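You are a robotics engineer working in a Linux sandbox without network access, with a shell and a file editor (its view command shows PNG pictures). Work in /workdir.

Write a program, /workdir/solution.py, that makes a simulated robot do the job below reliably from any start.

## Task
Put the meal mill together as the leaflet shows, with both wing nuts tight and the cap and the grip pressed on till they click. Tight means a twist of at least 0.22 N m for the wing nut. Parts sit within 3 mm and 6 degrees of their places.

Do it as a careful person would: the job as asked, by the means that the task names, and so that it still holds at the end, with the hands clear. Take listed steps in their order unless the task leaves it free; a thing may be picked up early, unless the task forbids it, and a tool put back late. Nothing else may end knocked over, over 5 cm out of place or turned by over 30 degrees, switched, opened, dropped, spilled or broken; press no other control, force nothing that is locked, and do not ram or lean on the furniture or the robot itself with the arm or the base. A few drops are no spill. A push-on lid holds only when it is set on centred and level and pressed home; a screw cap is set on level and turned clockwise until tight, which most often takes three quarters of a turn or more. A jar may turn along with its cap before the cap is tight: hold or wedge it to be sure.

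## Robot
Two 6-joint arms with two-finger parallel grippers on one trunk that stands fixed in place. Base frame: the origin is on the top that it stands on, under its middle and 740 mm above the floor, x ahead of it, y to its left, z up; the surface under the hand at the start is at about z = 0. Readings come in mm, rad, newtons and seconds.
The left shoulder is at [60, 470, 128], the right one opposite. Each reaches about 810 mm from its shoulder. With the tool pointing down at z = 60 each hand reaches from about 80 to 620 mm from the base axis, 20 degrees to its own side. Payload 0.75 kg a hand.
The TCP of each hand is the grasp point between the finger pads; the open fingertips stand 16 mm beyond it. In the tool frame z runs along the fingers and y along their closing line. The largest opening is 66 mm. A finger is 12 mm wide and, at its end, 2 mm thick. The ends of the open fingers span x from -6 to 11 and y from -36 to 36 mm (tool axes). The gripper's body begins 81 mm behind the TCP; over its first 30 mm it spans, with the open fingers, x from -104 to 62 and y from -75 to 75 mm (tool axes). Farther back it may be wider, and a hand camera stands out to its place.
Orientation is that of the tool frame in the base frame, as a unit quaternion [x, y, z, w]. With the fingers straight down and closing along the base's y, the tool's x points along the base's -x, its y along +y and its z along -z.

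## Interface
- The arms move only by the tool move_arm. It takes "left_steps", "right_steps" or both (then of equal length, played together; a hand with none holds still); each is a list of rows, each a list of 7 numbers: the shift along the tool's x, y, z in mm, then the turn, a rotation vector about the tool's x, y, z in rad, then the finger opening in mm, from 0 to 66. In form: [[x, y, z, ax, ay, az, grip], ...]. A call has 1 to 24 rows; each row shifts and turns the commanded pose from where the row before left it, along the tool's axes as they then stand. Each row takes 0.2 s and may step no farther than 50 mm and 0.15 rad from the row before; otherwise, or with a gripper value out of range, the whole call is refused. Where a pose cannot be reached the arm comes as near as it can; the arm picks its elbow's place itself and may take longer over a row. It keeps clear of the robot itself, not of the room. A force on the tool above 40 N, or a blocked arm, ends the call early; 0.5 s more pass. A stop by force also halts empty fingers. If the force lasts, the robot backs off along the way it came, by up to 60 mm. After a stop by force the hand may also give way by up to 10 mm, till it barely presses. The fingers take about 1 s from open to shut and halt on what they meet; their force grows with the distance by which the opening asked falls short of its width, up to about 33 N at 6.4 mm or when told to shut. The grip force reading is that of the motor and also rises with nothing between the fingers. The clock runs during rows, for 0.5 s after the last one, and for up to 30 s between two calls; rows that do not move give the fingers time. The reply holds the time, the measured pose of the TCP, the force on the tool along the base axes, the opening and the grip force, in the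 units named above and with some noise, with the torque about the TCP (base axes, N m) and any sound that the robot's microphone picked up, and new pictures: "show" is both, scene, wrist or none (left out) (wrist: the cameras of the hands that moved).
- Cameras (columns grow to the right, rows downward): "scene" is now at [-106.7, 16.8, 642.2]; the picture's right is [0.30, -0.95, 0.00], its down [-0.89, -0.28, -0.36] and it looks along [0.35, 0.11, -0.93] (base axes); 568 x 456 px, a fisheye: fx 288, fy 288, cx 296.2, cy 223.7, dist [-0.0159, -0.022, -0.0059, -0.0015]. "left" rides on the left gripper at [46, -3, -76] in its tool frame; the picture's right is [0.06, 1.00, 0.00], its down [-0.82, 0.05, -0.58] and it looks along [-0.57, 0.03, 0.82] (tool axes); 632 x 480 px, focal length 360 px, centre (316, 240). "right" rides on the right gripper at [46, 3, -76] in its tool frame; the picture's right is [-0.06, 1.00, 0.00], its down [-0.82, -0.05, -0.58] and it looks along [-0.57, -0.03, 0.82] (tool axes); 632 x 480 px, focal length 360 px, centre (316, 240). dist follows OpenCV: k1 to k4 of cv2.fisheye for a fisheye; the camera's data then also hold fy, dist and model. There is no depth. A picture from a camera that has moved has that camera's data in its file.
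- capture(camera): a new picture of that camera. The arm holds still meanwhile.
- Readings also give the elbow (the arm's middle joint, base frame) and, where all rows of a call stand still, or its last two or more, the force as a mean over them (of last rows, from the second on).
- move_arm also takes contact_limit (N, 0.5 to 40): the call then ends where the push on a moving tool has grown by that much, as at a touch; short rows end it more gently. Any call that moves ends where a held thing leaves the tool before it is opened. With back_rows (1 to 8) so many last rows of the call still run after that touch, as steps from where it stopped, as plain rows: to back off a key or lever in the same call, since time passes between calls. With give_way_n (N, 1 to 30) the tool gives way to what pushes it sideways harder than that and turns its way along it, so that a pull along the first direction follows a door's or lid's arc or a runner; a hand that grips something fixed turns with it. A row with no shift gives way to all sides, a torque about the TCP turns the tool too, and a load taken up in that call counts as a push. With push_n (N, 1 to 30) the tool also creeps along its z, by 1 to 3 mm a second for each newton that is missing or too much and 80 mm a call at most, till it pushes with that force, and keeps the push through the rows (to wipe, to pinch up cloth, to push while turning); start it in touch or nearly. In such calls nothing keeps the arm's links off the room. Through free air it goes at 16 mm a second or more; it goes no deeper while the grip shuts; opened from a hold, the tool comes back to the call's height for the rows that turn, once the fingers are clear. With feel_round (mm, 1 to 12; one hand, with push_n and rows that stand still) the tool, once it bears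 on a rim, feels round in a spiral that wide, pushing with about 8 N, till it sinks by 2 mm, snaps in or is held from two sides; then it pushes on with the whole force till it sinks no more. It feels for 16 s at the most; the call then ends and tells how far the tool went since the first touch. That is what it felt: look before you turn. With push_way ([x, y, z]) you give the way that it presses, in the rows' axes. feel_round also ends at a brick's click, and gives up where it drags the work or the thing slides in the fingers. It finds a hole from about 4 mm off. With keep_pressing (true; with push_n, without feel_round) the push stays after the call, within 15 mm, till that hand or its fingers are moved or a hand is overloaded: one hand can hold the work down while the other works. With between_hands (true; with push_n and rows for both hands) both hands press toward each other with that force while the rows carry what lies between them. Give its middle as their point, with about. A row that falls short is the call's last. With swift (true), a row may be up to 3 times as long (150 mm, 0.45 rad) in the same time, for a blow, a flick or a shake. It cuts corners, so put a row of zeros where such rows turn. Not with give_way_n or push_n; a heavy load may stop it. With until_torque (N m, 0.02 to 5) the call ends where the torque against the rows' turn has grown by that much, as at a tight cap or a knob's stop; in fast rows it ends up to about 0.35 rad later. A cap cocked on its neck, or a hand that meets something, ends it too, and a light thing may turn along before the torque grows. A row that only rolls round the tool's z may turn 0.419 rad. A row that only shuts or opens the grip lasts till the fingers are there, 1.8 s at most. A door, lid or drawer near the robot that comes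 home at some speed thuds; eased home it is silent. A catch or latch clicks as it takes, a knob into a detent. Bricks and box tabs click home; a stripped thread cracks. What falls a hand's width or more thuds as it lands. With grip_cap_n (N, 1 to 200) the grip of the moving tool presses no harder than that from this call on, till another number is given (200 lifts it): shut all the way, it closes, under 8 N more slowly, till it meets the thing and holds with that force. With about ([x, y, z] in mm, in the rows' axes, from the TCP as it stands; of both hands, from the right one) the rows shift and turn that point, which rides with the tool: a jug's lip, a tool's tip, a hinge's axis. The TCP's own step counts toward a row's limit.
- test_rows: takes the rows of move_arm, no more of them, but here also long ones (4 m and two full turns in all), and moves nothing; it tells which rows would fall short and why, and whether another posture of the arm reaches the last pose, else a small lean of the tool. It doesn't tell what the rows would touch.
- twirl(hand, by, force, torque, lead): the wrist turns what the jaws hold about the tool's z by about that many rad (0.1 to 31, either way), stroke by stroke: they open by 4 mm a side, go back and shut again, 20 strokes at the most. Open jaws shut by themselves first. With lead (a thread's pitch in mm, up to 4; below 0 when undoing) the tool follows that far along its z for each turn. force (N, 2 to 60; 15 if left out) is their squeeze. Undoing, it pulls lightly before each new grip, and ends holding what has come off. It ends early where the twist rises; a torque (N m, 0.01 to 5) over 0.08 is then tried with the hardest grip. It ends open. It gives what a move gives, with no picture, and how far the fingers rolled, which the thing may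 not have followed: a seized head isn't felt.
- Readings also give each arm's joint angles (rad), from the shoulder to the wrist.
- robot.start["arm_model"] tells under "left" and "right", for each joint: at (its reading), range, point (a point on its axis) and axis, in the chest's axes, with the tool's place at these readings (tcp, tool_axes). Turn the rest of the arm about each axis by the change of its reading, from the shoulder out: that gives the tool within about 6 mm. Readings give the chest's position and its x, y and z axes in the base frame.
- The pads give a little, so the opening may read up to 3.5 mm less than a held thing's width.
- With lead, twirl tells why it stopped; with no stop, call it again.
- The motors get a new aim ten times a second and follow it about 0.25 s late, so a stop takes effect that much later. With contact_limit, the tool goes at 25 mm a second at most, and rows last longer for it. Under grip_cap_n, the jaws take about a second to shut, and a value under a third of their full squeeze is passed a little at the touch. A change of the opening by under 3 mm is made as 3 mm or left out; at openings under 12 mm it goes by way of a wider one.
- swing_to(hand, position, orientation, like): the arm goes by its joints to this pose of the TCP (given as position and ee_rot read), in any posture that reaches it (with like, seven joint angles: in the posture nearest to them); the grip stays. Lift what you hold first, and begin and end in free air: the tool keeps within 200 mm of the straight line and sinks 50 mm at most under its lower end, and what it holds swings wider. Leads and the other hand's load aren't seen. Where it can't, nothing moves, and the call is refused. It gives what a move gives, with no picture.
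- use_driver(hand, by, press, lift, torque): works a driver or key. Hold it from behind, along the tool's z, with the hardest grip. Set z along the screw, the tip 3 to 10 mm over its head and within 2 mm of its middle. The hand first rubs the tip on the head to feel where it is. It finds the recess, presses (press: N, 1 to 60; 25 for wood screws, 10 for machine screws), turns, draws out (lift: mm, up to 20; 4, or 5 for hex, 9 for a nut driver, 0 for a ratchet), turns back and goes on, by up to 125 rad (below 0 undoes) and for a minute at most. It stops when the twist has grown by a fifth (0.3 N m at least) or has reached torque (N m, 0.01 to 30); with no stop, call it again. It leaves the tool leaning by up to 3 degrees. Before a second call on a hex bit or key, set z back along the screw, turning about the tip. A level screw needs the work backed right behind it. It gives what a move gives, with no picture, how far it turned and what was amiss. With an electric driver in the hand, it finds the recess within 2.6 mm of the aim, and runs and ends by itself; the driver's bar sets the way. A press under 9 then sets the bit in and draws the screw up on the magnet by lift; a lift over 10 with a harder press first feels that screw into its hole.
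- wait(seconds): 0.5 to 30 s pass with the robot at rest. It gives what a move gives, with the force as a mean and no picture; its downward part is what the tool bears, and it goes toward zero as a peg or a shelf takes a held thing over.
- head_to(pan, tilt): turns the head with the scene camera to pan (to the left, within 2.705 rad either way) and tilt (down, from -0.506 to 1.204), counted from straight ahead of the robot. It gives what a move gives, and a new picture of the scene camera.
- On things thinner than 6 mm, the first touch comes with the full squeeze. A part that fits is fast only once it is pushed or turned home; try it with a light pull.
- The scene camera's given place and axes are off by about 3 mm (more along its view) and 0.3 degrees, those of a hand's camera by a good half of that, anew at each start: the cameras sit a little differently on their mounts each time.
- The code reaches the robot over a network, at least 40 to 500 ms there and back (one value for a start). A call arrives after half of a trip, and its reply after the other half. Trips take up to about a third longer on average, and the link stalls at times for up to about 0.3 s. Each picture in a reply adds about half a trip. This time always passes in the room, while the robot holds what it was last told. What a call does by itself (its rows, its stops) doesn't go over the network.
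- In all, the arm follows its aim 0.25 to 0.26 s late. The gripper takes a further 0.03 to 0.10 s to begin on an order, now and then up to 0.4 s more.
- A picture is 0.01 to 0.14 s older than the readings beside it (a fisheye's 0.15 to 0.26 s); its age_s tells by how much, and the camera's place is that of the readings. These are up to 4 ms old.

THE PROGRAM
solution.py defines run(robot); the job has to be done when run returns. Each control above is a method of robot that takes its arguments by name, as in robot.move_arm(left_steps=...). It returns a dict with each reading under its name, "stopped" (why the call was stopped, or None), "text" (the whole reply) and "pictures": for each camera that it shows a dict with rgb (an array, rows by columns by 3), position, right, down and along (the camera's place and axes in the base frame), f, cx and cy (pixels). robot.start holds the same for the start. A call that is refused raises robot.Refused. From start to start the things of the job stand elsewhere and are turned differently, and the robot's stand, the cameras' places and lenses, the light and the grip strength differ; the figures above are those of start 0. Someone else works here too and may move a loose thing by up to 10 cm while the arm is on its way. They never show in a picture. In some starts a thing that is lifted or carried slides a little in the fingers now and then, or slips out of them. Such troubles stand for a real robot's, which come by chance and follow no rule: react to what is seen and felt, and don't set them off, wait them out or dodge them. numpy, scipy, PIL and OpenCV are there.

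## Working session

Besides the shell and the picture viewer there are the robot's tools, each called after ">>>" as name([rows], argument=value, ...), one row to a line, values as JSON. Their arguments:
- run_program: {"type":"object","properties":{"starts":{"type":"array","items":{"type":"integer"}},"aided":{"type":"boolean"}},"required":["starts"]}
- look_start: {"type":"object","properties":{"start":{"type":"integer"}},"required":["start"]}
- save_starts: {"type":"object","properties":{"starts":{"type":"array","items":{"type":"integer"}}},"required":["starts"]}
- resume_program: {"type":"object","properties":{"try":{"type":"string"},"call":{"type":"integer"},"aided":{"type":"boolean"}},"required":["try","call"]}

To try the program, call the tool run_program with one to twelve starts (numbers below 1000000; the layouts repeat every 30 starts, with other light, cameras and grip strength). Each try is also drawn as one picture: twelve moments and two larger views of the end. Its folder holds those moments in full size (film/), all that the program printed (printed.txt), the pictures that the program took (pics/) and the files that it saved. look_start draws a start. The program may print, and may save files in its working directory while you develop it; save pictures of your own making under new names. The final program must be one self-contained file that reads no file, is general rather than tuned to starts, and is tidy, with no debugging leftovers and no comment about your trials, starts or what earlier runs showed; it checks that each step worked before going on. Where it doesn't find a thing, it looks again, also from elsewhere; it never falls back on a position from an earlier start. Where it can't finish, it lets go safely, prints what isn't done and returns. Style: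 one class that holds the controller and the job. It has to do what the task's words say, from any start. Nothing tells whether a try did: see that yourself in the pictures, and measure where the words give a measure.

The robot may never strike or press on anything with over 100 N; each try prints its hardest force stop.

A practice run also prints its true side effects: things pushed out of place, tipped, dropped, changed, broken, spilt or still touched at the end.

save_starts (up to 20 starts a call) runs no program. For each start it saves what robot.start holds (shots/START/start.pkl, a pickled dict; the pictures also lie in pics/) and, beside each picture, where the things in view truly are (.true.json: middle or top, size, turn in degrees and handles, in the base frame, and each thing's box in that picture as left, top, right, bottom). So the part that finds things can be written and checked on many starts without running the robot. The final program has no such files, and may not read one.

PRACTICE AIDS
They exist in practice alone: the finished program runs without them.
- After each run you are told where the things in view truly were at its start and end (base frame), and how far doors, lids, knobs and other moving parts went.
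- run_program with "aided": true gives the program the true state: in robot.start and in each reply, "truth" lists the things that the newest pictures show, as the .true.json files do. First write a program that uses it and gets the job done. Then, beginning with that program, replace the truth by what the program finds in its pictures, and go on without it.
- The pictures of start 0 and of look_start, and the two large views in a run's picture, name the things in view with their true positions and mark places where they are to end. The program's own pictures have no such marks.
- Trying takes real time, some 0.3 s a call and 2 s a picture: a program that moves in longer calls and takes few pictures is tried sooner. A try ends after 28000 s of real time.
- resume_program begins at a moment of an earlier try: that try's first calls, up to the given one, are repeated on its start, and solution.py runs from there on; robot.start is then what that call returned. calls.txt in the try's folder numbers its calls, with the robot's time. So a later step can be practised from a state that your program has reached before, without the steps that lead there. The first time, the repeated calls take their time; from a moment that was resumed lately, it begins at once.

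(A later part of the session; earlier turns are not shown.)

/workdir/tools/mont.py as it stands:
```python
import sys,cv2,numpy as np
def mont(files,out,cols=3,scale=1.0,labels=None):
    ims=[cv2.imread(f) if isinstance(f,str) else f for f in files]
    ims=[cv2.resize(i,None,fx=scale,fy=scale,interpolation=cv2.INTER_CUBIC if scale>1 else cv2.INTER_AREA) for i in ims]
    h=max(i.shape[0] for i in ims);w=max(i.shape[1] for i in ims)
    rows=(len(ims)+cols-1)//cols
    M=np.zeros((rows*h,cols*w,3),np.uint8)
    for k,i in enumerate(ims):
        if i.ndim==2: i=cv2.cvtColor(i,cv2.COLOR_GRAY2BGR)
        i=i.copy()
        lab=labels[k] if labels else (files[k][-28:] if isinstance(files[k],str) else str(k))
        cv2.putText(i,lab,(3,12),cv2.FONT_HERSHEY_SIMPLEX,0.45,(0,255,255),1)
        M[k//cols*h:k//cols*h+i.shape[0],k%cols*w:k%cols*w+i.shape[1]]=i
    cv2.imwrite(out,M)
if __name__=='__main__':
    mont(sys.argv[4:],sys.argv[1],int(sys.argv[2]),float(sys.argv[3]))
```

```bash
cd /workdir; ls; wc -l src/*; cat cfg.json; cat solution.py; cat tools/devjob.py; cat tools/dev.py
```

```text
__pycache__
build
cfg.json
ex
lib0.py
lib1.py
mill_d.pkl
mills.pkl
pics
ramp_out.pkl
runs
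shots
solution.py
src
start0
tools
view
vis1.py
   262 src/a_geo.py
    60 src/b_models.py
   128 src/b_parts.py
   398 src/c_see.py
   313 src/d_job.py
   394 src/e_look.py
   197 src/f_plan.py
   587 src/g_work.py
  2339 total
{"raw":"ex/collect.py"}
import sys,os
os.environ["OMP_NUM_THREADS"]=os.environ["OPENBLAS_NUM_THREADS"]="1"
sys.path[:0]=['/workdir','/workdir/tools']
from devjob import *
class Dev(Logged,Assembler): pass
def run(robot):
    cfg=json.load(open('/workdir/cfg.json'));first=0
    if cfg.get('raw'): return exec(open('/workdir/'+cfg['raw']).read(),{**globals(),'robot':robot})
    if cfg.get('restore'): a=Dev.__new__(Dev);a.robot=robot
    else: a=Dev(robot)
    a.setup()
    try:
        if cfg.get('restore'):
            a.restore(glob.glob('/workdir/runs/%s*'%cfg['restore'])[0]+'/ck_%s.pkl'%cfg.get('ck',cfg['first']));first=cfg['first']
        else:
            a.tag='prepare';a.prepare();a.check_truth();a.checkpoint('found');a.tag='room';a.make_room()
        if cfg.get('pre'): exec(open('/workdir/'+cfg['pre']).read(),{**globals(),'a':a})
        for i,st in list(enumerate(STAGES))[first:cfg.get('last',99)]:
            if i in cfg.get('skip',()): continue
            a.checkpoint(i);a.tag=st.name;a.say('STAGE',i,st.name)
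            if not a.fit_part(st):
                a.say('FAILED',i,st.name)
                if not (cfg.get('go_on') and sum(t.seated for t in a.things)>i+1): break
        else:
            a.checkpoint(cfg.get('last',99))
            if 'last' not in cfg:
                a.tag='square';a.say('STAGE square');a.square_crank();a.say('ALL DONE')
        if cfg.get('post'): exec(open('/workdir/'+cfg['post']).read(),{**globals(),'a':a})
        for h in SIDE: a.park(h)
    except Exception:
        import traceback;a.say('CRASH',traceback.format_exc()[-1200:])
    finally:
        a.checkpoint('end')
from dev import *
import io
NAME={'meal pan':'pan','mill shaft':'shaft','feed worm':'worm','crank grip':'grip','shaft cap':'cap'}
def truth_things(start):
    seen={}
    for c in ('scene','left','right'):
        for t in json.load(open(f'/workdir/shots/{start%30}/pics/000_{c}.true.json'))['things']: seen[(t['name'],tuple(t['centre']))]=t
    return list(seen.values())
def truth_pose(t):
    n=NAME.get(t['name'],t['name']);K=KINDS[n];c=np.array(t['centre'])
    yaw=radians(t['yaw'])+(pi/2 if n in('bridge','hopper') else 0)
    if t['tilt']<20: R=rz(yaw)
    elif t['tilt']>160: R=rz(yaw)@ry(pi)
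    else: R=rz(yaw)@rx(radians(90 if n!='grip' else 87))@rz(-pi/2)
    return n,shift(*c)@R@shift(*-K.middle)
def new(n,T): return Record(name=n,kind=KINDS[n],pose=T,seated=False)
def keep_outs(M): return [new('leaflet',M),new('tin',M@shift(268,-490))]
def from_truth(L):
    out=[]
    for t in L:
        if t['name'] in('peg board','shaft block','bridge rest'): continue
        n,T=truth_pose(t);out.append(new(n,T))
        if n=='shaft': out.append(new('block',T@shift(30,0,-6)@rz(pi/2)))
        if n=='bridge': out.append(new('rest',T@shift(0,0,-12)))
    return out
def start_no(): return int(os.getcwd().split('start')[-1].split('_')[0])
class Saver(pickle.Pickler):
    def persistent_id(self,o):
        if isinstance(o,Record):
            for n,k in KINDS.items():
                if k is o: return n
class Loader(pickle.Unpickler):
    def persistent_load(self,n): return KINDS[n]
def save(o,f):
    with open(f,'wb') as h: Saver(h).dump(o)
def load(f): return Loader(open(f,'rb')).load()
class Spy:
    "counts and logs the calls"
    def __init__(self,robot,job): self.r=robot;self.start=robot.start;self.Refused=robot.Refused;self.job=job;self.n=0;self.log=[];self.spent=0
    def __getattr__(self,name):
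        f=getattr(self.r,name)
        def call(**k):
            t=time.time();r=f(**k);self.spent+=time.time()-t;self.n+=1;self.last=r
            if r.get('truth'): self.truth=r['truth']
            if name not in('capture','test_rows'):
                self.log.append(dict(n=self.n,name=name,args=k,reply={a:b for a,b in r.items() if a not in('pictures','truth')},aim={h:a.aim for h,a in self.job.arms.items()},lag={h:a.lag for h,a in self.job.arms.items()},way={h:a.way for h,a in self.job.arms.items()}))
                extra=[l for l in r['text'].split('\n') if any(w in l.lower() for w in('heard','click','thud','sound','felt','feel','crack','as far as','twist','slid'))]
                if r['stopped'] or extra: self.job.say('   [%d %s] %s %s'%(self.n,name,r['stopped'],' | '.join(extra)[:400]))
            return r
        return call
class Logged:
    "keeps every view, with the things as they were believed, for later study"
    tag=''
    def setup(self):
        self.robot=Spy(self.robot,self);self.views=[];self.t0=time.time();self.out=open('log.txt','w')
    def say(self,*a): print(*a,file=self.out,flush=True)
    def look(self,camera):
        v=super().look(camera);r=self.robot.last
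        v.rgb=r['pictures'][camera]['rgb'];v.tag=self.tag;v.truth=r.get('truth');v.n=self.robot.n;v.pose0=v.pose;v.table=self.table_colour[camera]
        v.before=[(t.name,t.pose,t.seated) for t in self.things];self.pending=getattr(self,'pending',[])+[v]
        return v
    def flush(self,keep=False):
        os.makedirs('v',exist_ok=True)
        for v in getattr(self,'pending',[]):
            d={k:x for k,x in vars(v).items() if k not in('image','edges','clear','colours','rgb','open')};d['after']=[(t.name,t.pose,t.seated) for t in self.things]
            d['png']=cv2.imencode('.png',v.rgb)[1];pickle.dump(d,open('v/%04d.pkl'%v.n,'wb'))
        self.pending=[]
    def report(self,what,thing,ref):
        e=step_of(inv(ref)@thing.pose);e[:3]=ref[:3,:3]@e[:3];e[3:]=np.degrees(ref[:3,:3]@e[3:])
        V=[v.n for v in getattr(self,'pending',[])];self.flush()
        self.say('  %4d %-22s d=%s r=%s fit %.2f sc %.2f open %s %s'%(self.robot.n,what,e[:3].round(1),e[3:].round(1),getattr(thing,'fit',0),getattr(thing,'score',0),[round(a.opening,1) for a in self.arms.values()],V or ''))
    def true(self,names):
        T=getattr(self.robot,'truth',None)
        if isinstance(T,dict): T=T['things']
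        if isinstance(T,list): self.say('      TRUE',' ; '.join('%s %s y%d t%d'%(t['name'],np.round(t['centre']).astype(int),t['yaw'],t['tilt']) for t in T if NAME.get(t['name'],t['name']) in names and t['centre'][2]>24))
    def survey(self,views):
        V=super().survey(views)
        if not hasattr(self,'views_n'): self.views_n=[v.n for v in V];self.view_poses=[v.pose for v in V];self.say('misfit',len(self.misfit),np.sqrt((self.misfit**2).mean(0)),'views',len(V))
        self.flush();return V
    def check_truth(self):
        import find_test;self.found=[];bad,sc,ex=find_test.check(self,'start%d'%start_no());self.say('FOUND bad',bad,'missing',self.missing())
    def search(self,name,everywhere):
        self.say('  SEARCH',name,everywhere);super().search(name,everywhere);self.flush();self.say('   got',[(t.name,middle_of(t).round(),round(float(t.score),2)) for t in self.all_named(name) if not t.seated],'missing',self.missing())
    def misplaced(self):
        r=super().misplaced();self.say('  misplaced',[t.name for t in r]);return r
    def peek(self,hand,thing):
        if self.robot.start.get('truth'): self.look(OTHER[hand]);self.true((thing.name,))
    def sight(self,hand,*a,**k):
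        V=super().sight(hand,*a,**k);T=self.turning_parts()
        self.say('      views',[(round(float(np.degrees(np.arctan2(*v.pose[1::-1,2])))),round(float(np.degrees(np.arcsin(-v.pose[2,2]))))) for v in V],'shaft lean %s yaw %.0f'%(np.degrees(T[0].pose[:2,2]).round(1),np.degrees(np.arctan2(*T[0].pose[1::-1,0]))%90) if T else '','trim',step_of(self.arms[hand].trim)[:3].round(1));return V
    def confirm(self,thing,*a):
        r=super().confirm(thing,*a);self.true((thing.name,'crank'));return r
    def insert(self,step,move):
        r=super().insert(step,move);self.true((step.name,'shaft'));return r
    def inspect(self,thing):
        b=thing.pose;n=thing.name;r=super().inspect(thing);self.report('inspect %s%s'%(n,'' if r else ' NO '+thing.name),thing,b);return r
    def plan(self,thing,step=None,without=()):
        t=time.time();m=super().plan(thing,step,without)
        if len(without): return m
        self.say('  plan',thing.name,'NONE' if m is None else '%s pitch %d final %s moves %d drop %.0f to %s'%(m.hand,round(np.degrees(np.arctan2(-m.grip.pose[2,0],-m.grip.pose[2,2]))),m.final,m.moves,m.drop,m.goal[:3,3].round()),'%.1fs'%(time.time()-t));return m
    def travel(self,hand,goal,*a,**k):
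        r=super().travel(hand,goal,*a,**k)
        if not r: self.say('  travel failed',hand,np.round(goal,2))
        return r
    def checkpoint(self,name):
        self.flush();d={k:v for k,v in vars(self).items() if k not in('robot','views','out','pending','reply','t0','found')}
        save(dict(state=d,n=self.robot.n),f'ck_{name}.pkl');pickle.dump(self.robot.log,open('calls.pkl','wb'))
        self.say('CHECKPOINT',name,'call',self.robot.n,'real %.0f (robot %.0f) clock %.0f'%(time.time()-self.t0,self.robot.spent,self.reply['clock']))
    def restore(self,f):
        D=load(f);self.floor=0.0;vars(self).update(D['state']);self.robot.n=D['n'];self.reply=self.robot.start
def load_view(run,n):
    if not os.path.isdir(run): run=glob.glob(f'/workdir/runs/{run}*')[0]
    v=Record(**pickle.load(open(f'{run}/v/{n:04d}.pkl','rb')));v.rgb=cv2.imdecode(v.png,1)
    v.image=cv2.GaussianBlur(v.rgb.astype(np.float32),(0,0),0.7);v.clear=np.ones(v.image.shape[:2],np.float32)
    for s in v.screens: v.clear*=1-silhouette(v,s)
    v.edges=edge_map(v.image)*v.clear[...,None];v.colours=colour_maps(v.image,v.clear,v.table);return v
"""dev helpers: load the pieces in src/ as one namespace, draw overlays, fit dimensions"""
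import sys,glob,pickle,os,time,json,linecache
sys.path[:0]=['/workdir','/workdir/tools']
SOURCE=''.join(open(_f).read() for _f in sorted(glob.glob('/workdir/src/[a-z]_*.py')))
linecache.cache['full.py']=(len(SOURCE),None,SOURCE.splitlines(True),'full.py')
exec(compile(SOURCE,'full.py','exec'))
from mont import mont
np.set_printoptions(precision=2,suppress=True,linewidth=200)
def cam_pose(p):
    T=shift(*p['position']);T[:3,:3]=Rotation.from_matrix(np.array([p['right'],p['down'],p['along']]).T).as_matrix();return T
def read_pose(r,h):
    T=shift(*r[h+'_position']);T[:3,:3]=Rotation.from_quat(r[h+'_ee_rot']).as_matrix();return T
def raw_view(p,pose=None,screens=()):
    image=cv2.GaussianBlur(p['rgb'].astype(np.float32),(0,0),0.7)
    return Record(image=image,rgb=p['rgb'],focal=p['f'],centre=np.array([p['cx'],p['cy']])-0.5,dist=p.get('dist'),pose=cam_pose(p) if pose is None else pose,screens=list(screens),edges=edge_map(image),clear=np.ones(image.shape[:2],np.float32))
def draw(v,things,s=2,crop=None,gam=0.75,at=None,screens=(),dots=True):
    src=getattr(v,'rgb',None);src=v.image if src is None else src
    im=cv2.resize((255*(src[:,:,::-1]/255)**gam).astype(np.uint8),None,fx=s,fy=s,interpolation=cv2.INTER_CUBIC);allu=[]
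    F=[(t,facing(t.kind.mesh,inv(v.pose)@t.pose)) for t in (*things,*screens)]
    for k,t in enumerate(things):
        u=outline(v,t.kind.mesh,t.pose,[*v.screens,*(f for a,f in F if a is not t)],spacing=7/s).pixels;allu.append(u)
        if dots:
            for x,y in (u+0.5)*s-0.5: cv2.circle(im,(int(x*16),int(y*16)),9,[(0,255,0),(255,0,255),(255,255,0)][k%3],-1,cv2.LINE_AA,4)
    if crop:
        cw,ch=(crop,crop) if np.isscalar(crop) else crop
        u=pixels_of(v,np.array([at])) if at is not None else allu[0] if allu and len(allu[0]) else np.array([[316,240]])
        c=((u.min(0)+u.max(0))/2*s).astype(int);x0=int(np.clip(c[0]-cw//2,0,max(0,im.shape[1]-cw)));y0=int(np.clip(c[1]-ch//2,0,max(0,im.shape[0]-ch)));im=im[y0:y0+ch,x0:x0+cw]
    return np.ascontiguousarray(im if v.dist is not None else im[::-1,::-1])
def dimfit(make,d,views,poses,fixed=(),reaches=(4,3,2,2,1.5),prior=2.0,sig=(3,3,3,.02,.02,.02),verbose=True,poses0=None):
    "each view has its own world pose of the thing, with a prior sig in the thing's axes"
    d=dict(d);d0=dict(d);names=[k for k in d if k not in fixed];nd=len(names);P0=list(poses0 or poses);poses=list(poses);W=np.array(sig,float)**-2
    for reach in reaches:
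        m=make(Record(**d));dV=[(make(Record(**{**d,k:d[k]+0.01})).corners-m.corners)/0.01 for k in names];obs=[]
        for v,T in zip(views,poses):
            o=outline(v,m,T,v.screens,2);obs.append((o,*find_edges(v,o,reach)) if len(o.points) else None)
        x=np.zeros(nd)
        for it in range(4):
            N=nd+6*len(views);H=np.zeros((N,N));g=np.zeros(N)
            H[:nd,:nd]+=np.eye(nd)/prior**2;g[:nd]+=(x+[d[k]-d0[k] for k in names])/prior**2;rs=[]
            for i,(v,ob) in enumerate(zip(views,obs)):
                T=poses[i];k=np.arange(nd+6*i,nd+6*i+6);H[k,k]+=W;g[k]+=W*step_of(inv(P0[i])@T)
                if ob is None: continue
                o,goal,w=ob;E=m.edges[o.edge];dp=[a[E[:,0]]*(1-o.share[:,None])+a[E[:,1]]*o.share[:,None] for a in dV]
                p=o.points+sum(a*b for a,b in zip(dp,x))
                f=lambda T,p:((pixels_of(v,placed(T,p))-goal)*o.normals).sum(1)
                r=f(T,p)
                J=np.stack([(f(T,p+0.01*a)-r)/0.01 for a in dp]+[(f(T@nudge(e),p)-r)/e.sum() for e in np.diag([.01]*3+[1e-4]*3)],1)
                c=max(0.5,reach*0.25);ww=w/(1+(r/c)**2)**2/c**2/4
                ix=np.r_[:nd,k];H[np.ix_(ix,ix)]+=J.T@(J*ww[:,None]);g[ix]+=J.T@(ww*r);rs.append((w*(abs(r)<0.9)).mean())
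            s=-np.linalg.solve(H,g);x+=s[:nd]
            poses=[T@nudge(s[nd+6*i:nd+6*i+6]) for i,T in enumerate(poses)]
        for k,a in zip(names,x): d[k]+=a
    sd=np.sqrt(np.diag(inv(H)))[:nd]
    if verbose: print(' '.join('%s=%.2f(%.2f)'%(k,d[k],s) for k,s in zip(names,sd)));print('fit',np.round(rs,2))
    return d,poses
```

```bash
cd /workdir; cat src/a_geo.py; cat src/d_job.py
```

```text
"""Puts the meal mill together with two arms, by sight and by touch.

Lengths are in mm and angles in rad. A pose is a 4x4 frame in the robot's base frame.
The parts are known as meshes, which are fitted to the edges in the pictures. The arms
are calibrated on the mill's body, so all planning is done in true poses.
"""
from collections import Counter
from contextlib import suppress
from itertools import islice, product
from types import SimpleNamespace as Record

import cv2
import numpy as np
from numpy import pi, radians
from numpy.linalg import inv, norm
from scipy.ndimage import percentile_filter
from scipy.optimize import least_squares
from scipy.sparse.csgraph import dijkstra
from scipy.spatial import ConvexHull, cKDTree
from scipy.spatial.transform import Rotation

# ---------------------------------------------------------------------------- frames


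def spin(axis, angle):
    """The frame, or stack of frames, turned about axis 0, 1 or 2."""
    angle = np.asarray(angle, float)
    out = np.tile(np.eye(4), angle.shape + (1, 1))
    a, b = (axis + 1) % 3, (axis + 2) % 3
    out[..., a, a] = out[..., b, b] = np.cos(angle)
    out[..., b, a], out[..., a, b] = np.sin(angle), -np.sin(angle)
    return out


def rx(angle):
    return spin(0, angle)


def ry(angle):
    return spin(1, angle)


def rz(angle):
    return spin(2, angle)


def shift(x=0.0, y=0.0, z=0.0):
    """The frame, or stack of frames, shifted by x, y and z."""
    offset = np.stack(np.broadcast_arrays(x, y, z), -1)
    out = np.tile(np.eye(4), offset.shape[:-1] + (1, 1))
    out[..., :3, 3] = offset
    return out


def nudge(step):
    """The frame for a shift and a rotation vector."""
    out = shift(*step[:3])
    out[:3, :3] = Rotation.from_rotvec(step[3:]).as_matrix()
    return out


def step_of(pose):
    """The shift and the rotation vector of a frame or of a stack of frames."""
    turn = Rotation.from_matrix(pose[..., :3, :3]).as_rotvec()
    return np.concatenate([pose[..., :3, 3], turn], -1)


def placed(pose, points):
    return np.asarray(points, float) @ pose[:3, :3].T + pose[:3, 3]


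def heading_of(pose):
    """The direction of a frame's x axis, seen from above."""
    return np.arctan2(pose[1, 0], pose[0, 0])


def unit(vectors):
    return vectors / (norm(vectors, axis=-1, keepdims=True) + 1e-12)


def box_corners(points):
    return np.array(list(product(*zip(points.min(0), points.max(0)))))


def between(first, last, count):
    """Poses in even steps along the straight way; the last is included, the first is not."""
    step = step_of(inv(first) @ last)
    return np.array([first @ nudge(step * (i + 1) / count) for i in range(count)])


def pointing(yaw, pitch):
    """The tool's axes with the fingers down, leant towards the heading yaw by pitch."""
    return rz(yaw) @ ry(pi - np.asarray(pitch))


# ------------------------------------------------------------------------------ arms

SIDE = {'left': -1.0, 'right': 1.0}
OTHER = {'left': 'right', 'right': 'left'}
SHOULDER = {hand: np.array([60.0, -470.0 * side, 128.0]) for hand, side in SIDE.items()}
UPPER_ARM, ELBOW_BEND, FOREARM, HAND_LENGTH = 305.88, 0.19595, 300.0, 199.75
JOINT_LOW = np.array([-2.9, -1.7, 0.5, -2.95, 0.3, -2.95])
JOINT_HIGH = np.array([2.9, 1.16, 2.95, 2.95, 2.13, 2.95])
JOINT_SPARE = 0.06
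JOINT_STIFFNESS = np.array([240.0, 240.0, 230.0, 120.0, 120.0, 12.0])
JOINT_FRICTION = np.array([4.0, 9.0, 7.0, 3.0, 3.0, 5.0]) * 1e-3
JOINT_LEVER = np.array([450.0, 450.0, 350.0, 200.0, 200.0, 130.0])
FULL_OPENING = 66.0


def links(hand, joints):
    """The frames of the elbow, the wrist and the tool."""
    side, q = SIDE[hand], np.moveaxis(np.asarray(joints, float), -1, 0)
    elbow = shift(*SHOULDER[hand]) @ rz(side * q[0]) @ ry(q[1] + ELBOW_BEND) @ shift(z=UPPER_ARM)
    wrist = elbow @ ry(q[2] - ELBOW_BEND - pi / 2) @ shift(x=FOREARM)
    tool = wrist @ rx(side * q[3]) @ ry(q[4]) @ rx(side * q[5]) @ ry(pi / 2) @ shift(z=HAND_LENGTH)
    return elbow, wrist, tool


def forward(hand, joints):
    return links(hand, joints)[2]


def backward(hand, pose):
    """The joints for a tool pose or a stack of them; NaN where it is too far."""
    side = SIDE[hand]
    x, y, z = np.moveaxis(pose[..., :3, 3] - pose[..., :3, 2] * HAND_LENGTH - SHOULDER[hand], -1, 0)
    heading, span = np.arctan2(y, x), np.sqrt(x * x + y * y + z * z)
    with np.errstate(invalid='ignore'):
        inner = np.arccos((UPPER_ARM**2 + span**2 - FOREARM**2) / (2 * UPPER_ARM * span))
        elbow = np.arccos((UPPER_ARM**2 + FOREARM**2 - span**2) / (2 * UPPER_ARM * FOREARM))
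    lift, bend = np.arctan2(np.hypot(x, y), z) - inner - ELBOW_BEND, pi - elbow + ELBOW_BEND
    m = ry(pi / 2 - lift - bend) @ rz(-heading) @ pose @ ry(-pi / 2)
    return np.stack([side * heading, lift, bend, side * np.arctan2(m[..., 1, 0], -m[..., 2, 0]),
                     np.arccos(np.clip(m[..., 0, 0], -1, 1)),
                     side * np.arctan2(m[..., 0, 1], m[..., 0, 2])], -1)


def bending(hand, joints, point, force):
    """How far the joints give under a force at a point of the hand."""
    held = placed(inv(forward(hand, joints)), point)
    moved = forward(hand, joints + 1e-4 * np.eye(6)) @ np.append(held, 1)
    return (moved[:, :3] - point) @ force / 0.1 / JOINT_STIFFNESS


def joint_room(joints):
    """How far the joints are from their nearest limit; negative where there is no solution."""
    return np.nan_to_num(np.minimum(joints - JOINT_LOW, JOINT_HIGH - joints).min(-1), nan=-1.0)


def reading_pose(reply, hand):
    pose = shift(*reply[hand + '_position'])
    pose[:3, :3] = Rotation.from_quat(reply[hand + '_ee_rot']).as_matrix()
    return pose


# ---------------------------------------------------------------------------- meshes
# A loft is a stack of closed rings of points, an array of rings by points by 3.


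def circle(radius, z, count=24):
    angle = np.arange(count) * 2 * pi / count
    radius *= 1 + (pi / count) ** 2 / 3
    return np.c_[radius * np.cos(angle), radius * np.sin(angle), np.full(count, float(z))]


def square(width, z, count=24):
    ring = circle(1.0, z, count)
    ring[:, :2] *= width / 2 / abs(ring[:, :2]).max(1, keepdims=True)
    return ring


def lathe(*profile, count=24):
    """A turned shape, from (radius, z) pairs or ready rings, going out, up and in again."""
    return np.array([circle(*ring, count) if len(ring) == 2 else ring for ring in profile])


def capped(*rings):
    ends = [np.broadcast_to(ring.mean(0), ring.shape) for ring in (rings[0], rings[-1])]
    return np.array([ends[0], *rings, ends[1]])


def rectangle(x0, x1, y0, y1, z):
    return np.array([(x0, y0, z), (x1, y0, z), (x1, y1, z), (x0, y1, z)], float)


def prism(corners, z0, z1):
    return capped(*(np.c_[corners, np.full(len(corners), float(z))] for z in (z0, z1)))


def box(x0, x1, y0, y1, z0, z1):
    return capped(rectangle(x0, x1, y0, y1, z0), rectangle(x0, x1, y0, y1, z1))


def octagon(x0, x1, y0, y1, z, cut):
    return np.array([(x0 + cut, y0, z), (x1 - cut, y0, z), (x1, y0 + cut, z), (x1, y1 - cut, z),
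                     (x1 - cut, y1, z), (x0 + cut, y1, z), (x0, y1 - cut, z), (x0, y0 + cut, z)], float)


def soft_box(x0, x1, y0, y1, z0, z1, cut):
    """A box with rounded edges."""
    return capped(*(octagon(x0 + inset, x1 - inset, y0 + inset, y1 - inset, z, cut - 0.6 * inset)
                    for inset, z in ((cut, z0), (0, z0 + cut), (0, z1 - cut), (cut, z1))))


def mouth(ring, x=0.0, y=0.0):
    """The rim of a hole in an upward face."""
    top = ring + (x, y, 0.01)
    return np.array([top - (0, 0, 0.2), top, np.broadcast_to(top.mean(0), top.shape)])


def both_ways(*lofts):
    return [placed(rz(angle), loft) for loft in lofts for angle in (0, pi)]


def solid(*lofts):
    """The mesh of some lofts: corners, triangles, and edges with their two faces' normals."""
    corners, triangles, edges, normals, start = [], [], [], [], 0
    for loft in lofts:
        index = start + np.arange(loft[..., 0].size).reshape(loft.shape[:2])
        beside, next_point = np.roll(index, -1, 1), np.roll(loft, -1, 1)
        faces = unit(np.cross(next_point[1:] - loft[:-1], loft[1:] - next_point[:-1]))
        triangles += [np.dstack([index[:-1], beside[:-1], beside[1:]]),
                      np.dstack([index[:-1], beside[1:], index[1:]])]
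        edges += [np.dstack([index[:-1], index[1:]]), np.dstack([index[1:-1], beside[1:-1]])]
        normals += [np.stack([np.roll(faces, 1, 1), faces], 2), np.stack([faces[:-1], faces[1:]], 2)]
        if np.allclose(loft[0], loft[-1]):
            edges.append(np.c_[index[0], beside[0]])
            normals.append(np.stack([faces[-1], faces[0]], 1))
        corners.append(loft.reshape(-1, 3))
        start += index.size
    corners = np.concatenate(corners)
    triangles = np.concatenate([t.reshape(-1, 3) for t in triangles])
    edges = np.concatenate([e.reshape(-1, 2) for e in edges])
    normals = np.concatenate([n.reshape(-1, 2, 3) for n in normals])
    a, b, c = corners[triangles.T]
    flatness = (normals[:, 0] * normals[:, 1]).sum(1)
    keep = ((norm(corners[edges[:, 0]] - corners[edges[:, 1]], axis=1) > 1e-6)
            & (flatness < 0.99999) & (norm(normals, axis=2).min(1) > 0.5))
    return Record(corners=corners, triangles=triangles[norm(np.cross(b - a, c - a), axis=1) > 1e-6],
                  edges=edges[keep], normals=normals[keep], sharp=flatness[keep] < 0.65)


def joined(things):
    """Some things as one, with the pose of the first."""
    parts = [(inv(things[0].pose) @ thing.pose, thing.kind.mesh) for thing in things]
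    starts = np.cumsum([0] + [len(mesh.corners) for _, mesh in parts])
    columns = zip(*((placed(pose, mesh.corners), mesh.triangles + start, mesh.edges + start,
                     mesh.normals @ pose[:3, :3].T, mesh.sharp) for (pose, mesh), start in zip(parts, starts)))
    mesh = Record(**dict(zip(('corners', 'triangles', 'edges', 'normals', 'sharp'), map(np.concatenate, columns))))
    return Record(kind=Record(mesh=mesh, paint=None, colour=None), pose=things[0].pose)


def cloud_of(mesh, spacing=4.0):
    """Points spread evenly over a mesh."""
    points = []
    for triangle in mesh.corners[mesh.triangles]:
        count = int(norm(triangle - triangle[[1, 2, 0]], axis=1).max() / spacing) + 1
        u, v = np.array(np.triu_indices(count + 1)) / count
        points.append(np.c_[u, v - u, 1 - v] @ triangle)
    points = np.concatenate(points)
    return points[np.unique(np.round(points / spacing), axis=0, return_index=True)[1]]


# --------------------------------------------------------------------------- the job

DOWN = np.array([0.0, 0.0, -1.0])
ROOM_LOW, ROOM_HIGH = np.array([-900.0, -900.0, -9.0]), np.array([395.0, 740.0, 2000.0])
WORK_AREA = np.array(list(product(range(-320, 321, 40), range(-500, 501, 40), [10])), float)
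SHELVES = {'mill': (74, 84, 8.0), 'block': (35, 55, 26.0), 'board': (50, 50, 12.0), 'rest': (28, 51, 12.0)}
SLACK = 1.0
TIGHT = 0.5
THREAD_PITCH = 1.25
DROOP = shift(12) @ ry(radians(6.5)) @ shift(-12)


def stage(name, base, seat, gates, entry=None, way=DOWN, drop=2.0, order=None, nose=(0, 0, 0), click=0.0, slew=0.0,
          beyond=0.0, rest=np.eye(4)):
    """One part's place in the frame of its base, and the way in.

    Gates are the distances before the seat at which its nose has to find a close fit, and
    entry is where it is still clear of everything. Where it sticks, it is turned to and fro
    by slew. It may be let go drop mm before the seat, or is led against a stop by aiming
    beyond it, or has to be pressed for its last click mm. Once let go, it moves by rest.
    """
    return Record(name=name, base=base, seat=seat, gates=gates, entry=entry or gates[0] + 24, way=np.array(way),
                  drop=drop, order=order or KINDS[name].order, nose=nose, click=click, slew=slew, beyond=beyond,
                  rest=rest)


STAGES = [
    stage('pan', 'mill', shift(-18.5, 0, 8.5) @ rz(-pi / 2), (89,), 104, (1.0, 0, 0), 0, nose=(0, 45, 34), beyond=6),
    stage('shaft', 'mill', shift(z=52), (22,), 57, nose=(0, 0, 38)),
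    stage('cone burr', 'shaft', shift(z=28), (168, 138, 68), drop=20, slew=0.2),
    stage('worm', 'shaft', shift(z=62), (134, 104, 34), drop=12, slew=0.2),
    stage('ring burr', 'mill', shift(z=80) @ rz(pi / 2), (15,), 195, drop=6, slew=0.06),
    stage('hopper', 'mill', shift(z=99), (50, 10), 176, nose=(0, 0, 66), slew=0.02),
    stage('spacer', 'mill', shift(0, POST, 164.7), (43.5,)),
    stage('spacer', 'mill', shift(0, -POST, 164.7), (43.5,)),
    stage('bridge', 'mill', shift(z=184.7), (63.5, 23.5), slew=0.02),
    stage('bush', 'shaft', shift(z=132.7), (63.5, 33.5, 10)),
    stage('wing nut', 'mill', shift(0, POST, 202.5), (5.5,), 30, drop=0.5, order=ROUND),
    stage('wing nut', 'mill', shift(0, -POST, 202.5), (5.5,), 30, drop=0.5, order=ROUND),
    stage('setting ring', 'shaft', shift(z=154.7), (41.5, 11.5)),
    stage('crank', 'shaft', shift(z=168.7), (27.5, 14.5), slew=0.14, rest=DROOP),
    stage('grip', 'crank', shift(CRANK_ARM, 0, 14), (31,), drop=0, click=5),
    stage('cap', 'shaft', shift(z=184), (12,), drop=0, click=4),
]
CRANK_STAGE = STAGES[-3]


class Assembler:
    """Controls both arms and does the job."""

    def __init__(self, robot):
        self.robot = robot
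        self.random = np.random.default_rng(0)
        self.things = []
        self.sightings = []
        self.misses = []
        self.failures = []
        self.doubts = Counter()
        self.clicks = 0
        self.table_colour = {}
        self.mill = None
        self.floor = 215.0
        self.arms = {}
        for hand in SIDE:
            read = reading_pose(robot.start, hand)
            lens = inv(read) @ camera_pose(robot.start['pictures'][hand])
            self.arms[hand] = Record(
                given_lens=lens, lens=lens, base=np.eye(4), offsets=np.zeros(6), mount=np.eye(4), trim=np.eye(4),
                aim=read, known=False, joints=backward(hand, read), goal=None, stance=None, way=np.zeros(6), lag=np.zeros(6), order=FULL_OPENING,
                opening=robot.start[hand + '_opening'], load=None, held=None, width=0.0, view=None, later=[],
                rest=backward(hand, shift(250, -450 * SIDE[hand], 330) @ pointing(0.3 * SIDE[hand], 0)))

    # ------------------------------------------------------------------------ moving

    def pose_at(self, hand, joints=None):
        """The true pose of the tool at these joint readings, or at the present ones."""
        arm = self.arms[hand]
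        joints = arm.joints if joints is None else joints
        return arm.base @ forward(hand, joints + arm.offsets) @ arm.mount @ arm.trim

    def joints_for(self, hand, pose):
        arm = self.arms[hand]
        return backward(hand, inv(arm.base) @ pose @ inv(arm.mount @ arm.trim)) - arm.offsets

    def listen(self, reply):
        self.clicks += any(word in (reply.get('heard') or '') for word in ('click', 'snap'))
        return reply

    def note(self, reply):
        """Takes in the readings of a reply."""
        self.reply = self.listen(reply)
        for hand, arm in self.arms.items():
            joints = backward(hand, reading_pose(reply, hand))
            arm.joints = np.where(np.isnan(joints), arm.joints, joints)
            arm.opening = reply[hand + '_opening']
            if arm.load is not None:
                arm.load.pose = self.pose_at(hand) @ arm.held

    def send(self, hand, aims, **options):
        """Commands a row for each aim. Returns whether all of them were carried out."""
        arm, poses = self.arms[hand], [self.arms[hand].aim]
        for aim in aims:
            step = step_of(inv(poses[-1]) @ aim)
            poses += list(between(poses[-1], aim, int(max(norm(step[:3]) / 49, norm(step[3:]) / 0.148)) + 1))
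        for first in range(0, len(poses) - 1, 24):
            batch = np.array(poses[first:first + 25])
            rows = [[*step, float(arm.order)] for step in step_of(inv(batch[:-1]) @ batch[1:]).tolist()]
            reply = self.robot.move_arm(**{hand + '_steps': rows}, **options)
            self.note(reply)
            short = reply['stopped'] or 'as far as the arm can' in reply['text']
            arm.aim = reading_pose(reply, hand) if reply['stopped'] else batch[-1]
            arm.known = arm.known and not short
            if arm.load is not None and ('left the tool' in reply['text'] or arm.opening < arm.width / 2 - 2):
                name, arm.load = arm.load.name, None
                raise InterruptedError(f'the {name} has slipped out of the {hand} hand')
            if short:
                return False
        return True

    def regain(self, hand):
        """Makes the arm's commanded pose a known one, by a swing to where it stands."""
        arm = self.arms[hand]
        arm.lag, arm.way = arm.lag.clip(-0.015, 0.015), np.zeros(6)
        joints = np.clip(arm.joints + arm.lag, JOINT_LOW - JOINT_SPARE, JOINT_HIGH + JOINT_SPARE)
        aim = forward(hand, joints)
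        with suppress(self.robot.Refused):
            self.note(self.robot.swing_to(hand=hand, position=aim[:3, 3].tolist(), like=np.insert(joints, 2, 0).tolist(),
                                          orientation=Rotation.from_matrix(aim[:3, :3]).as_quat().tolist()))
            arm.aim, arm.known = aim, True

    def follow(self, hand, path, touching=False, onward=False, **options):
        """Leads the joints along a path, allowing for their sag and for their friction.

        An onward path begins where the last one was to end, so a push is kept up.
        """
        arm, aims = self.arms[hand], []
        last, run = arm.goal if onward else arm.joints, np.zeros(6)
        for joints in path:
            change, last = joints - last, joints
            arm.way = np.clip(arm.way + change / 0.002, -1, 1)
            run = np.where(run * change < 0, 0, run) + change
            aims.append(joints + arm.lag + JOINT_FRICTION * arm.way)
        aims = np.clip(aims, JOINT_LOW - JOINT_SPARE - 0.02, JOINT_HIGH + JOINT_SPARE)
        done = self.send(hand, forward(hand, aims), **options)
        arm.goal = last if done else arm.joints
        if done and not touching:
            arm.lag = np.clip(arm.lag + 0.8 * (abs(run) > 0.005) * (last - arm.joints), -0.04, 0.04)
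        return done

    def straight(self, hand, pose, pace=10.0, **options):
        """Moves the tool along a straight line, by about pace mm a row."""
        start = self.pose_at(hand, self.arms[hand].goal if options.get('onward') else None)
        step = step_of(inv(start) @ pose)
        count = int(max(norm(step[:3]), 200 * norm(step[3:])) / pace) + 1
        path = self.joints_for(hand, between(start, pose, count))
        path = path[np.cumsum(joint_room(path) < -JOINT_SPARE) == 0]
        return len(path) > 0 and self.follow(hand, path, **options) and len(path) == count

    def error_from(self, hand, pose, way=DOWN):
        """How far the tool is from a pose; an error along way counts half."""
        error = step_of(inv(pose) @ self.pose_at(hand))
        offset = pose[:3, :3] @ error[:3]
        return max(norm(np.cross(offset, way)), abs(offset @ way) / 2, norm(error[3:]) * 45)

    def settle(self, hand, pose, way=DOWN, back=7.0, tolerance=0.6, tries=5):
        """Brings the tool exactly to a pose, with all joints arriving as if it went on along way."""
        goal = self.joints_for(hand, pose)
        before = self.joints_for(hand, shift(*(-back * way)) @ pose)
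        if min(joint_room(goal), joint_room(before)) < -JOINT_SPARE:
            return np.inf
        before -= 0.007 * np.where(goal > before, 1, -1)
        arm, error = self.arms[hand], np.inf
        for _ in range(tries):
            lead, lag, last = int(norm((before - arm.joints) * JOINT_LEVER) / 15) + 2, arm.lag, error
            self.follow(hand, [*np.linspace(arm.joints, before, lead)[1:], before, *np.linspace(before, goal, 6)[1:]])
            error = self.error_from(hand, pose, way)
            if error > max(2.5, 0.8 * last):
                arm.lag = lag
                break
            if error < tolerance:
                break
        return error

    def open_to(self, hand, opening, **options):
        arm = self.arms[hand]
        arm.order = float(np.clip(opening, 0, FULL_OPENING))
        self.send(hand, [arm.aim] * 2, **options)

    def fixtures(self, without=()):
        """Points on all that stands still."""
        clouds = [placed(t.pose, t.kind.cloud) for t in self.things if not any(t is w for w in without)]
        return np.concatenate([*clouds, FEET_CLOUD]).astype(np.float32)

    def arm_rods(self, hand, joints):
        elbow, wrist, _ = (frame[:3, 3] for frame in links(hand, joints + self.arms[hand].offsets))
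        return rod(elbow, wrist, 36), rod(SHOULDER[hand], elbow, 45)

    def arm_cloud(self, hand, joints):
        rods = [loft.reshape(-1, 3) for loft in self.arm_rods(hand, joints)]
        return np.concatenate([placed(self.pose_at(hand, joints), HAND_CLOUD), *rods]).astype(np.float32)

    def arm_mesh(self, hand):
        arm, tool = self.arms[hand], self.pose_at(hand)
        return solid(*(placed(tool, loft) for loft in (*fingers(arm.opening, 1.5), *HAND_BODY)),
                     *(loft[[0, -1]] for loft in self.arm_rods(hand, arm.joints)))

    def obstacles(self, hand):
        """Points on all that this hand could hit."""
        other = OTHER[hand]
        return np.r_[self.fixtures([self.arms[hand].load]), self.arm_cloud(other, self.arms[other].joints)]

    def clearance(self, hand, joints, points, opening=None, floor=0.0, enough=40.0, laden=True):
        """The least gap between the arm, at these joints, and the points, the table or the walls."""
        arm = self.arms[hand]
        opening = arm.order if opening is None else opening
        elbow, wrist, tool = links(hand, joints + arm.offsets)
        elbow, wrist, tool = elbow[:3, 3], wrist[:3, 3], arm.base @ tool @ arm.mount
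        corners = HAND_CORNERS + np.outer(HAND_CORNERS[:, 2] > -60, (0, opening / 2, 0)) * np.sign(HAND_CORNERS)
        corners = placed(tool, corners)
        laden = laden and arm.load is not None
        if laden:
            load = box_corners(arm.load.kind.mesh.corners)
            corners = np.r_[corners, placed(tool @ arm.held, load)]
        reach = np.r_[corners, [wrist, elbow]] - self.mill.pose[:3, 3]
        gaps = [enough, corners[:, 2].min() - max(floor, self.floor), (ROOM_HIGH - reach).min()]
        near = within(points, corners.min(0) - enough, corners.max(0) + enough)
        if laden:
            inside = placed(inv(tool @ arm.held), near)
            gaps.append(np.maximum(load.min(0) - inside, inside - load.max(0)).max(1).min(initial=enough))
        near = ((near - tool[:3, 3]) @ tool[:3, :3]).astype(np.float32)
        gaps.append(gap(within(near, (-107 - enough, -999, -999), (68 + enough, 999, enough - 64)), BODY_PLANES) - 2)
        near[:, 1] = abs(near[:, 1]) - opening / 2
        gaps.append(gap(within(near, np.array([-27, 0, -75]) - enough, np.array([27, 24, 16]) + enough), FINGER_PLANES))
        for start, end, radius in ((wrist, elbow, 40), (elbow, 0.6 * elbow + 0.4 * SHOULDER[hand], 44)):
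            near = within(points, np.minimum(start, end) - radius - enough, np.maximum(start, end) + radius + enough)
            near = near - start
            share = np.clip(near @ (end - start) / norm(end - start) ** 2, 0, 1)
            gaps.append(norm(near - share[:, None] * (end - start), axis=1).min(initial=99) - radius)
        return min(gaps)

    def allowed(self, hand, joints, ask=True):
        """Whether the robot lets the hand come this near to the foot of its own arm."""
        pose = forward(hand, joints + (0, -0.01, 0.02, 0, 0, 0))
        if norm((placed(pose, HAND_CLOUD) - SHOULDER[hand])[:, :2], axis=1).min() > 135:
            return True
        row = [*step_of(inv(self.arms[hand].aim) @ pose).tolist(), 40.0]
        return ask and 'body' not in self.robot.test_rows(**{hand + '_steps': [row]})['text']

    def route(self, hand, goal, margin):
        """Joint positions by which the arm gets to goal without touching anything, if there are any."""
        arm, points = self.arms[hand], self.obstacles(hand)
        ends = np.array([arm.joints, goal])
        end_gaps = np.array([self.clearance(hand, q, points, enough=margin + 3) for q in ends])
        end_spots = forward(hand, ends)[:, :3, 3]

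        def free(joints):
            away = norm(end_spots - forward(hand, joints)[:3, 3], axis=1)
            need = min(margin, (end_gaps - 3 + 0.12 * away).min())
            return self.clearance(hand, joints, points, enough=margin) >= need

        nodes = [arm.rest]
        for end in ends:
            pose = self.pose_at(hand, end)
            nodes += [self.joints_for(hand, shift(z=rise) @ pose @ shift(z=-back))
                      for rise, back in ((25, 0), (60, 0), (130, 0), (0, 40), (40, 70))]
            nodes += [end - (0, lift, bend, 0, 0, 0)
                      for lift, bend in ((0.15, 0), (0.35, 0), (0.7, 0), (0.6, -0.4), (0.2, 0.5))]
        for extra in (0, 25, 60, 120):
            mixes = self.random.uniform(size=(extra, 6))
            nodes += list(ends[0] * mixes + ends[1] * (1 - mixes) - (0, 0.4, 0, 0, 0, 0)
                          + self.random.normal(size=(extra, 6)) * 0.35)
            nodes = [q for q in nodes if joint_room(q) > 0 and free(q)]
            graph = np.array([*ends, *nodes])
            lengths = norm((graph[:, None] - graph) * JOINT_LEVER, axis=2) + 30
            tested = set()
            while True:
                total, before = dijkstra(lengths, indices=1, return_predecessors=True)
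                if np.isinf(total[0]):
                    break
                chain = [0]
                while chain[-1] != 1:
                    chain.append(before[chain[-1]])
                for a, b in zip(chain, chain[1:]):
                    if (a, b) not in tested:
                        tested.add((a, b))
                        steps = np.linspace(graph[a], graph[b], int(lengths[a, b] / 20) + 2)[1:-1]
                        if not all(free(q) for q in self.random.permutation(steps)):
                            lengths[a, b] = lengths[b, a] = 0
                            break
                else:
                    return list(graph[chain])
        return []

    def travel(self, hand, goal, margin=25.0):
        """Takes the arm through free air to the joint position goal."""
        if joint_room(goal) < -JOINT_SPARE:
            return False
        if not self.arms[hand].known:
            self.regain(hand)
        route = self.route(hand, goal, margin) or self.route(hand, goal, margin / 2.5)
        path = []
        for first, last in zip(route, route[1:]):
            count = int(norm((last - first) * JOINT_LEVER) / 32) + 3
            path += [first + (last - first) * (1 - np.cos(pi * (i + 1) / count)) / 2 for i in range(count)]
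        self.arms[hand].trim = np.eye(4)
        return bool(path) and self.follow(hand, path)

    def park(self, hand):
        arm = self.arms[hand]
        if abs(arm.joints - arm.rest).max() > 0.1:
            self.travel(hand, arm.rest)
```

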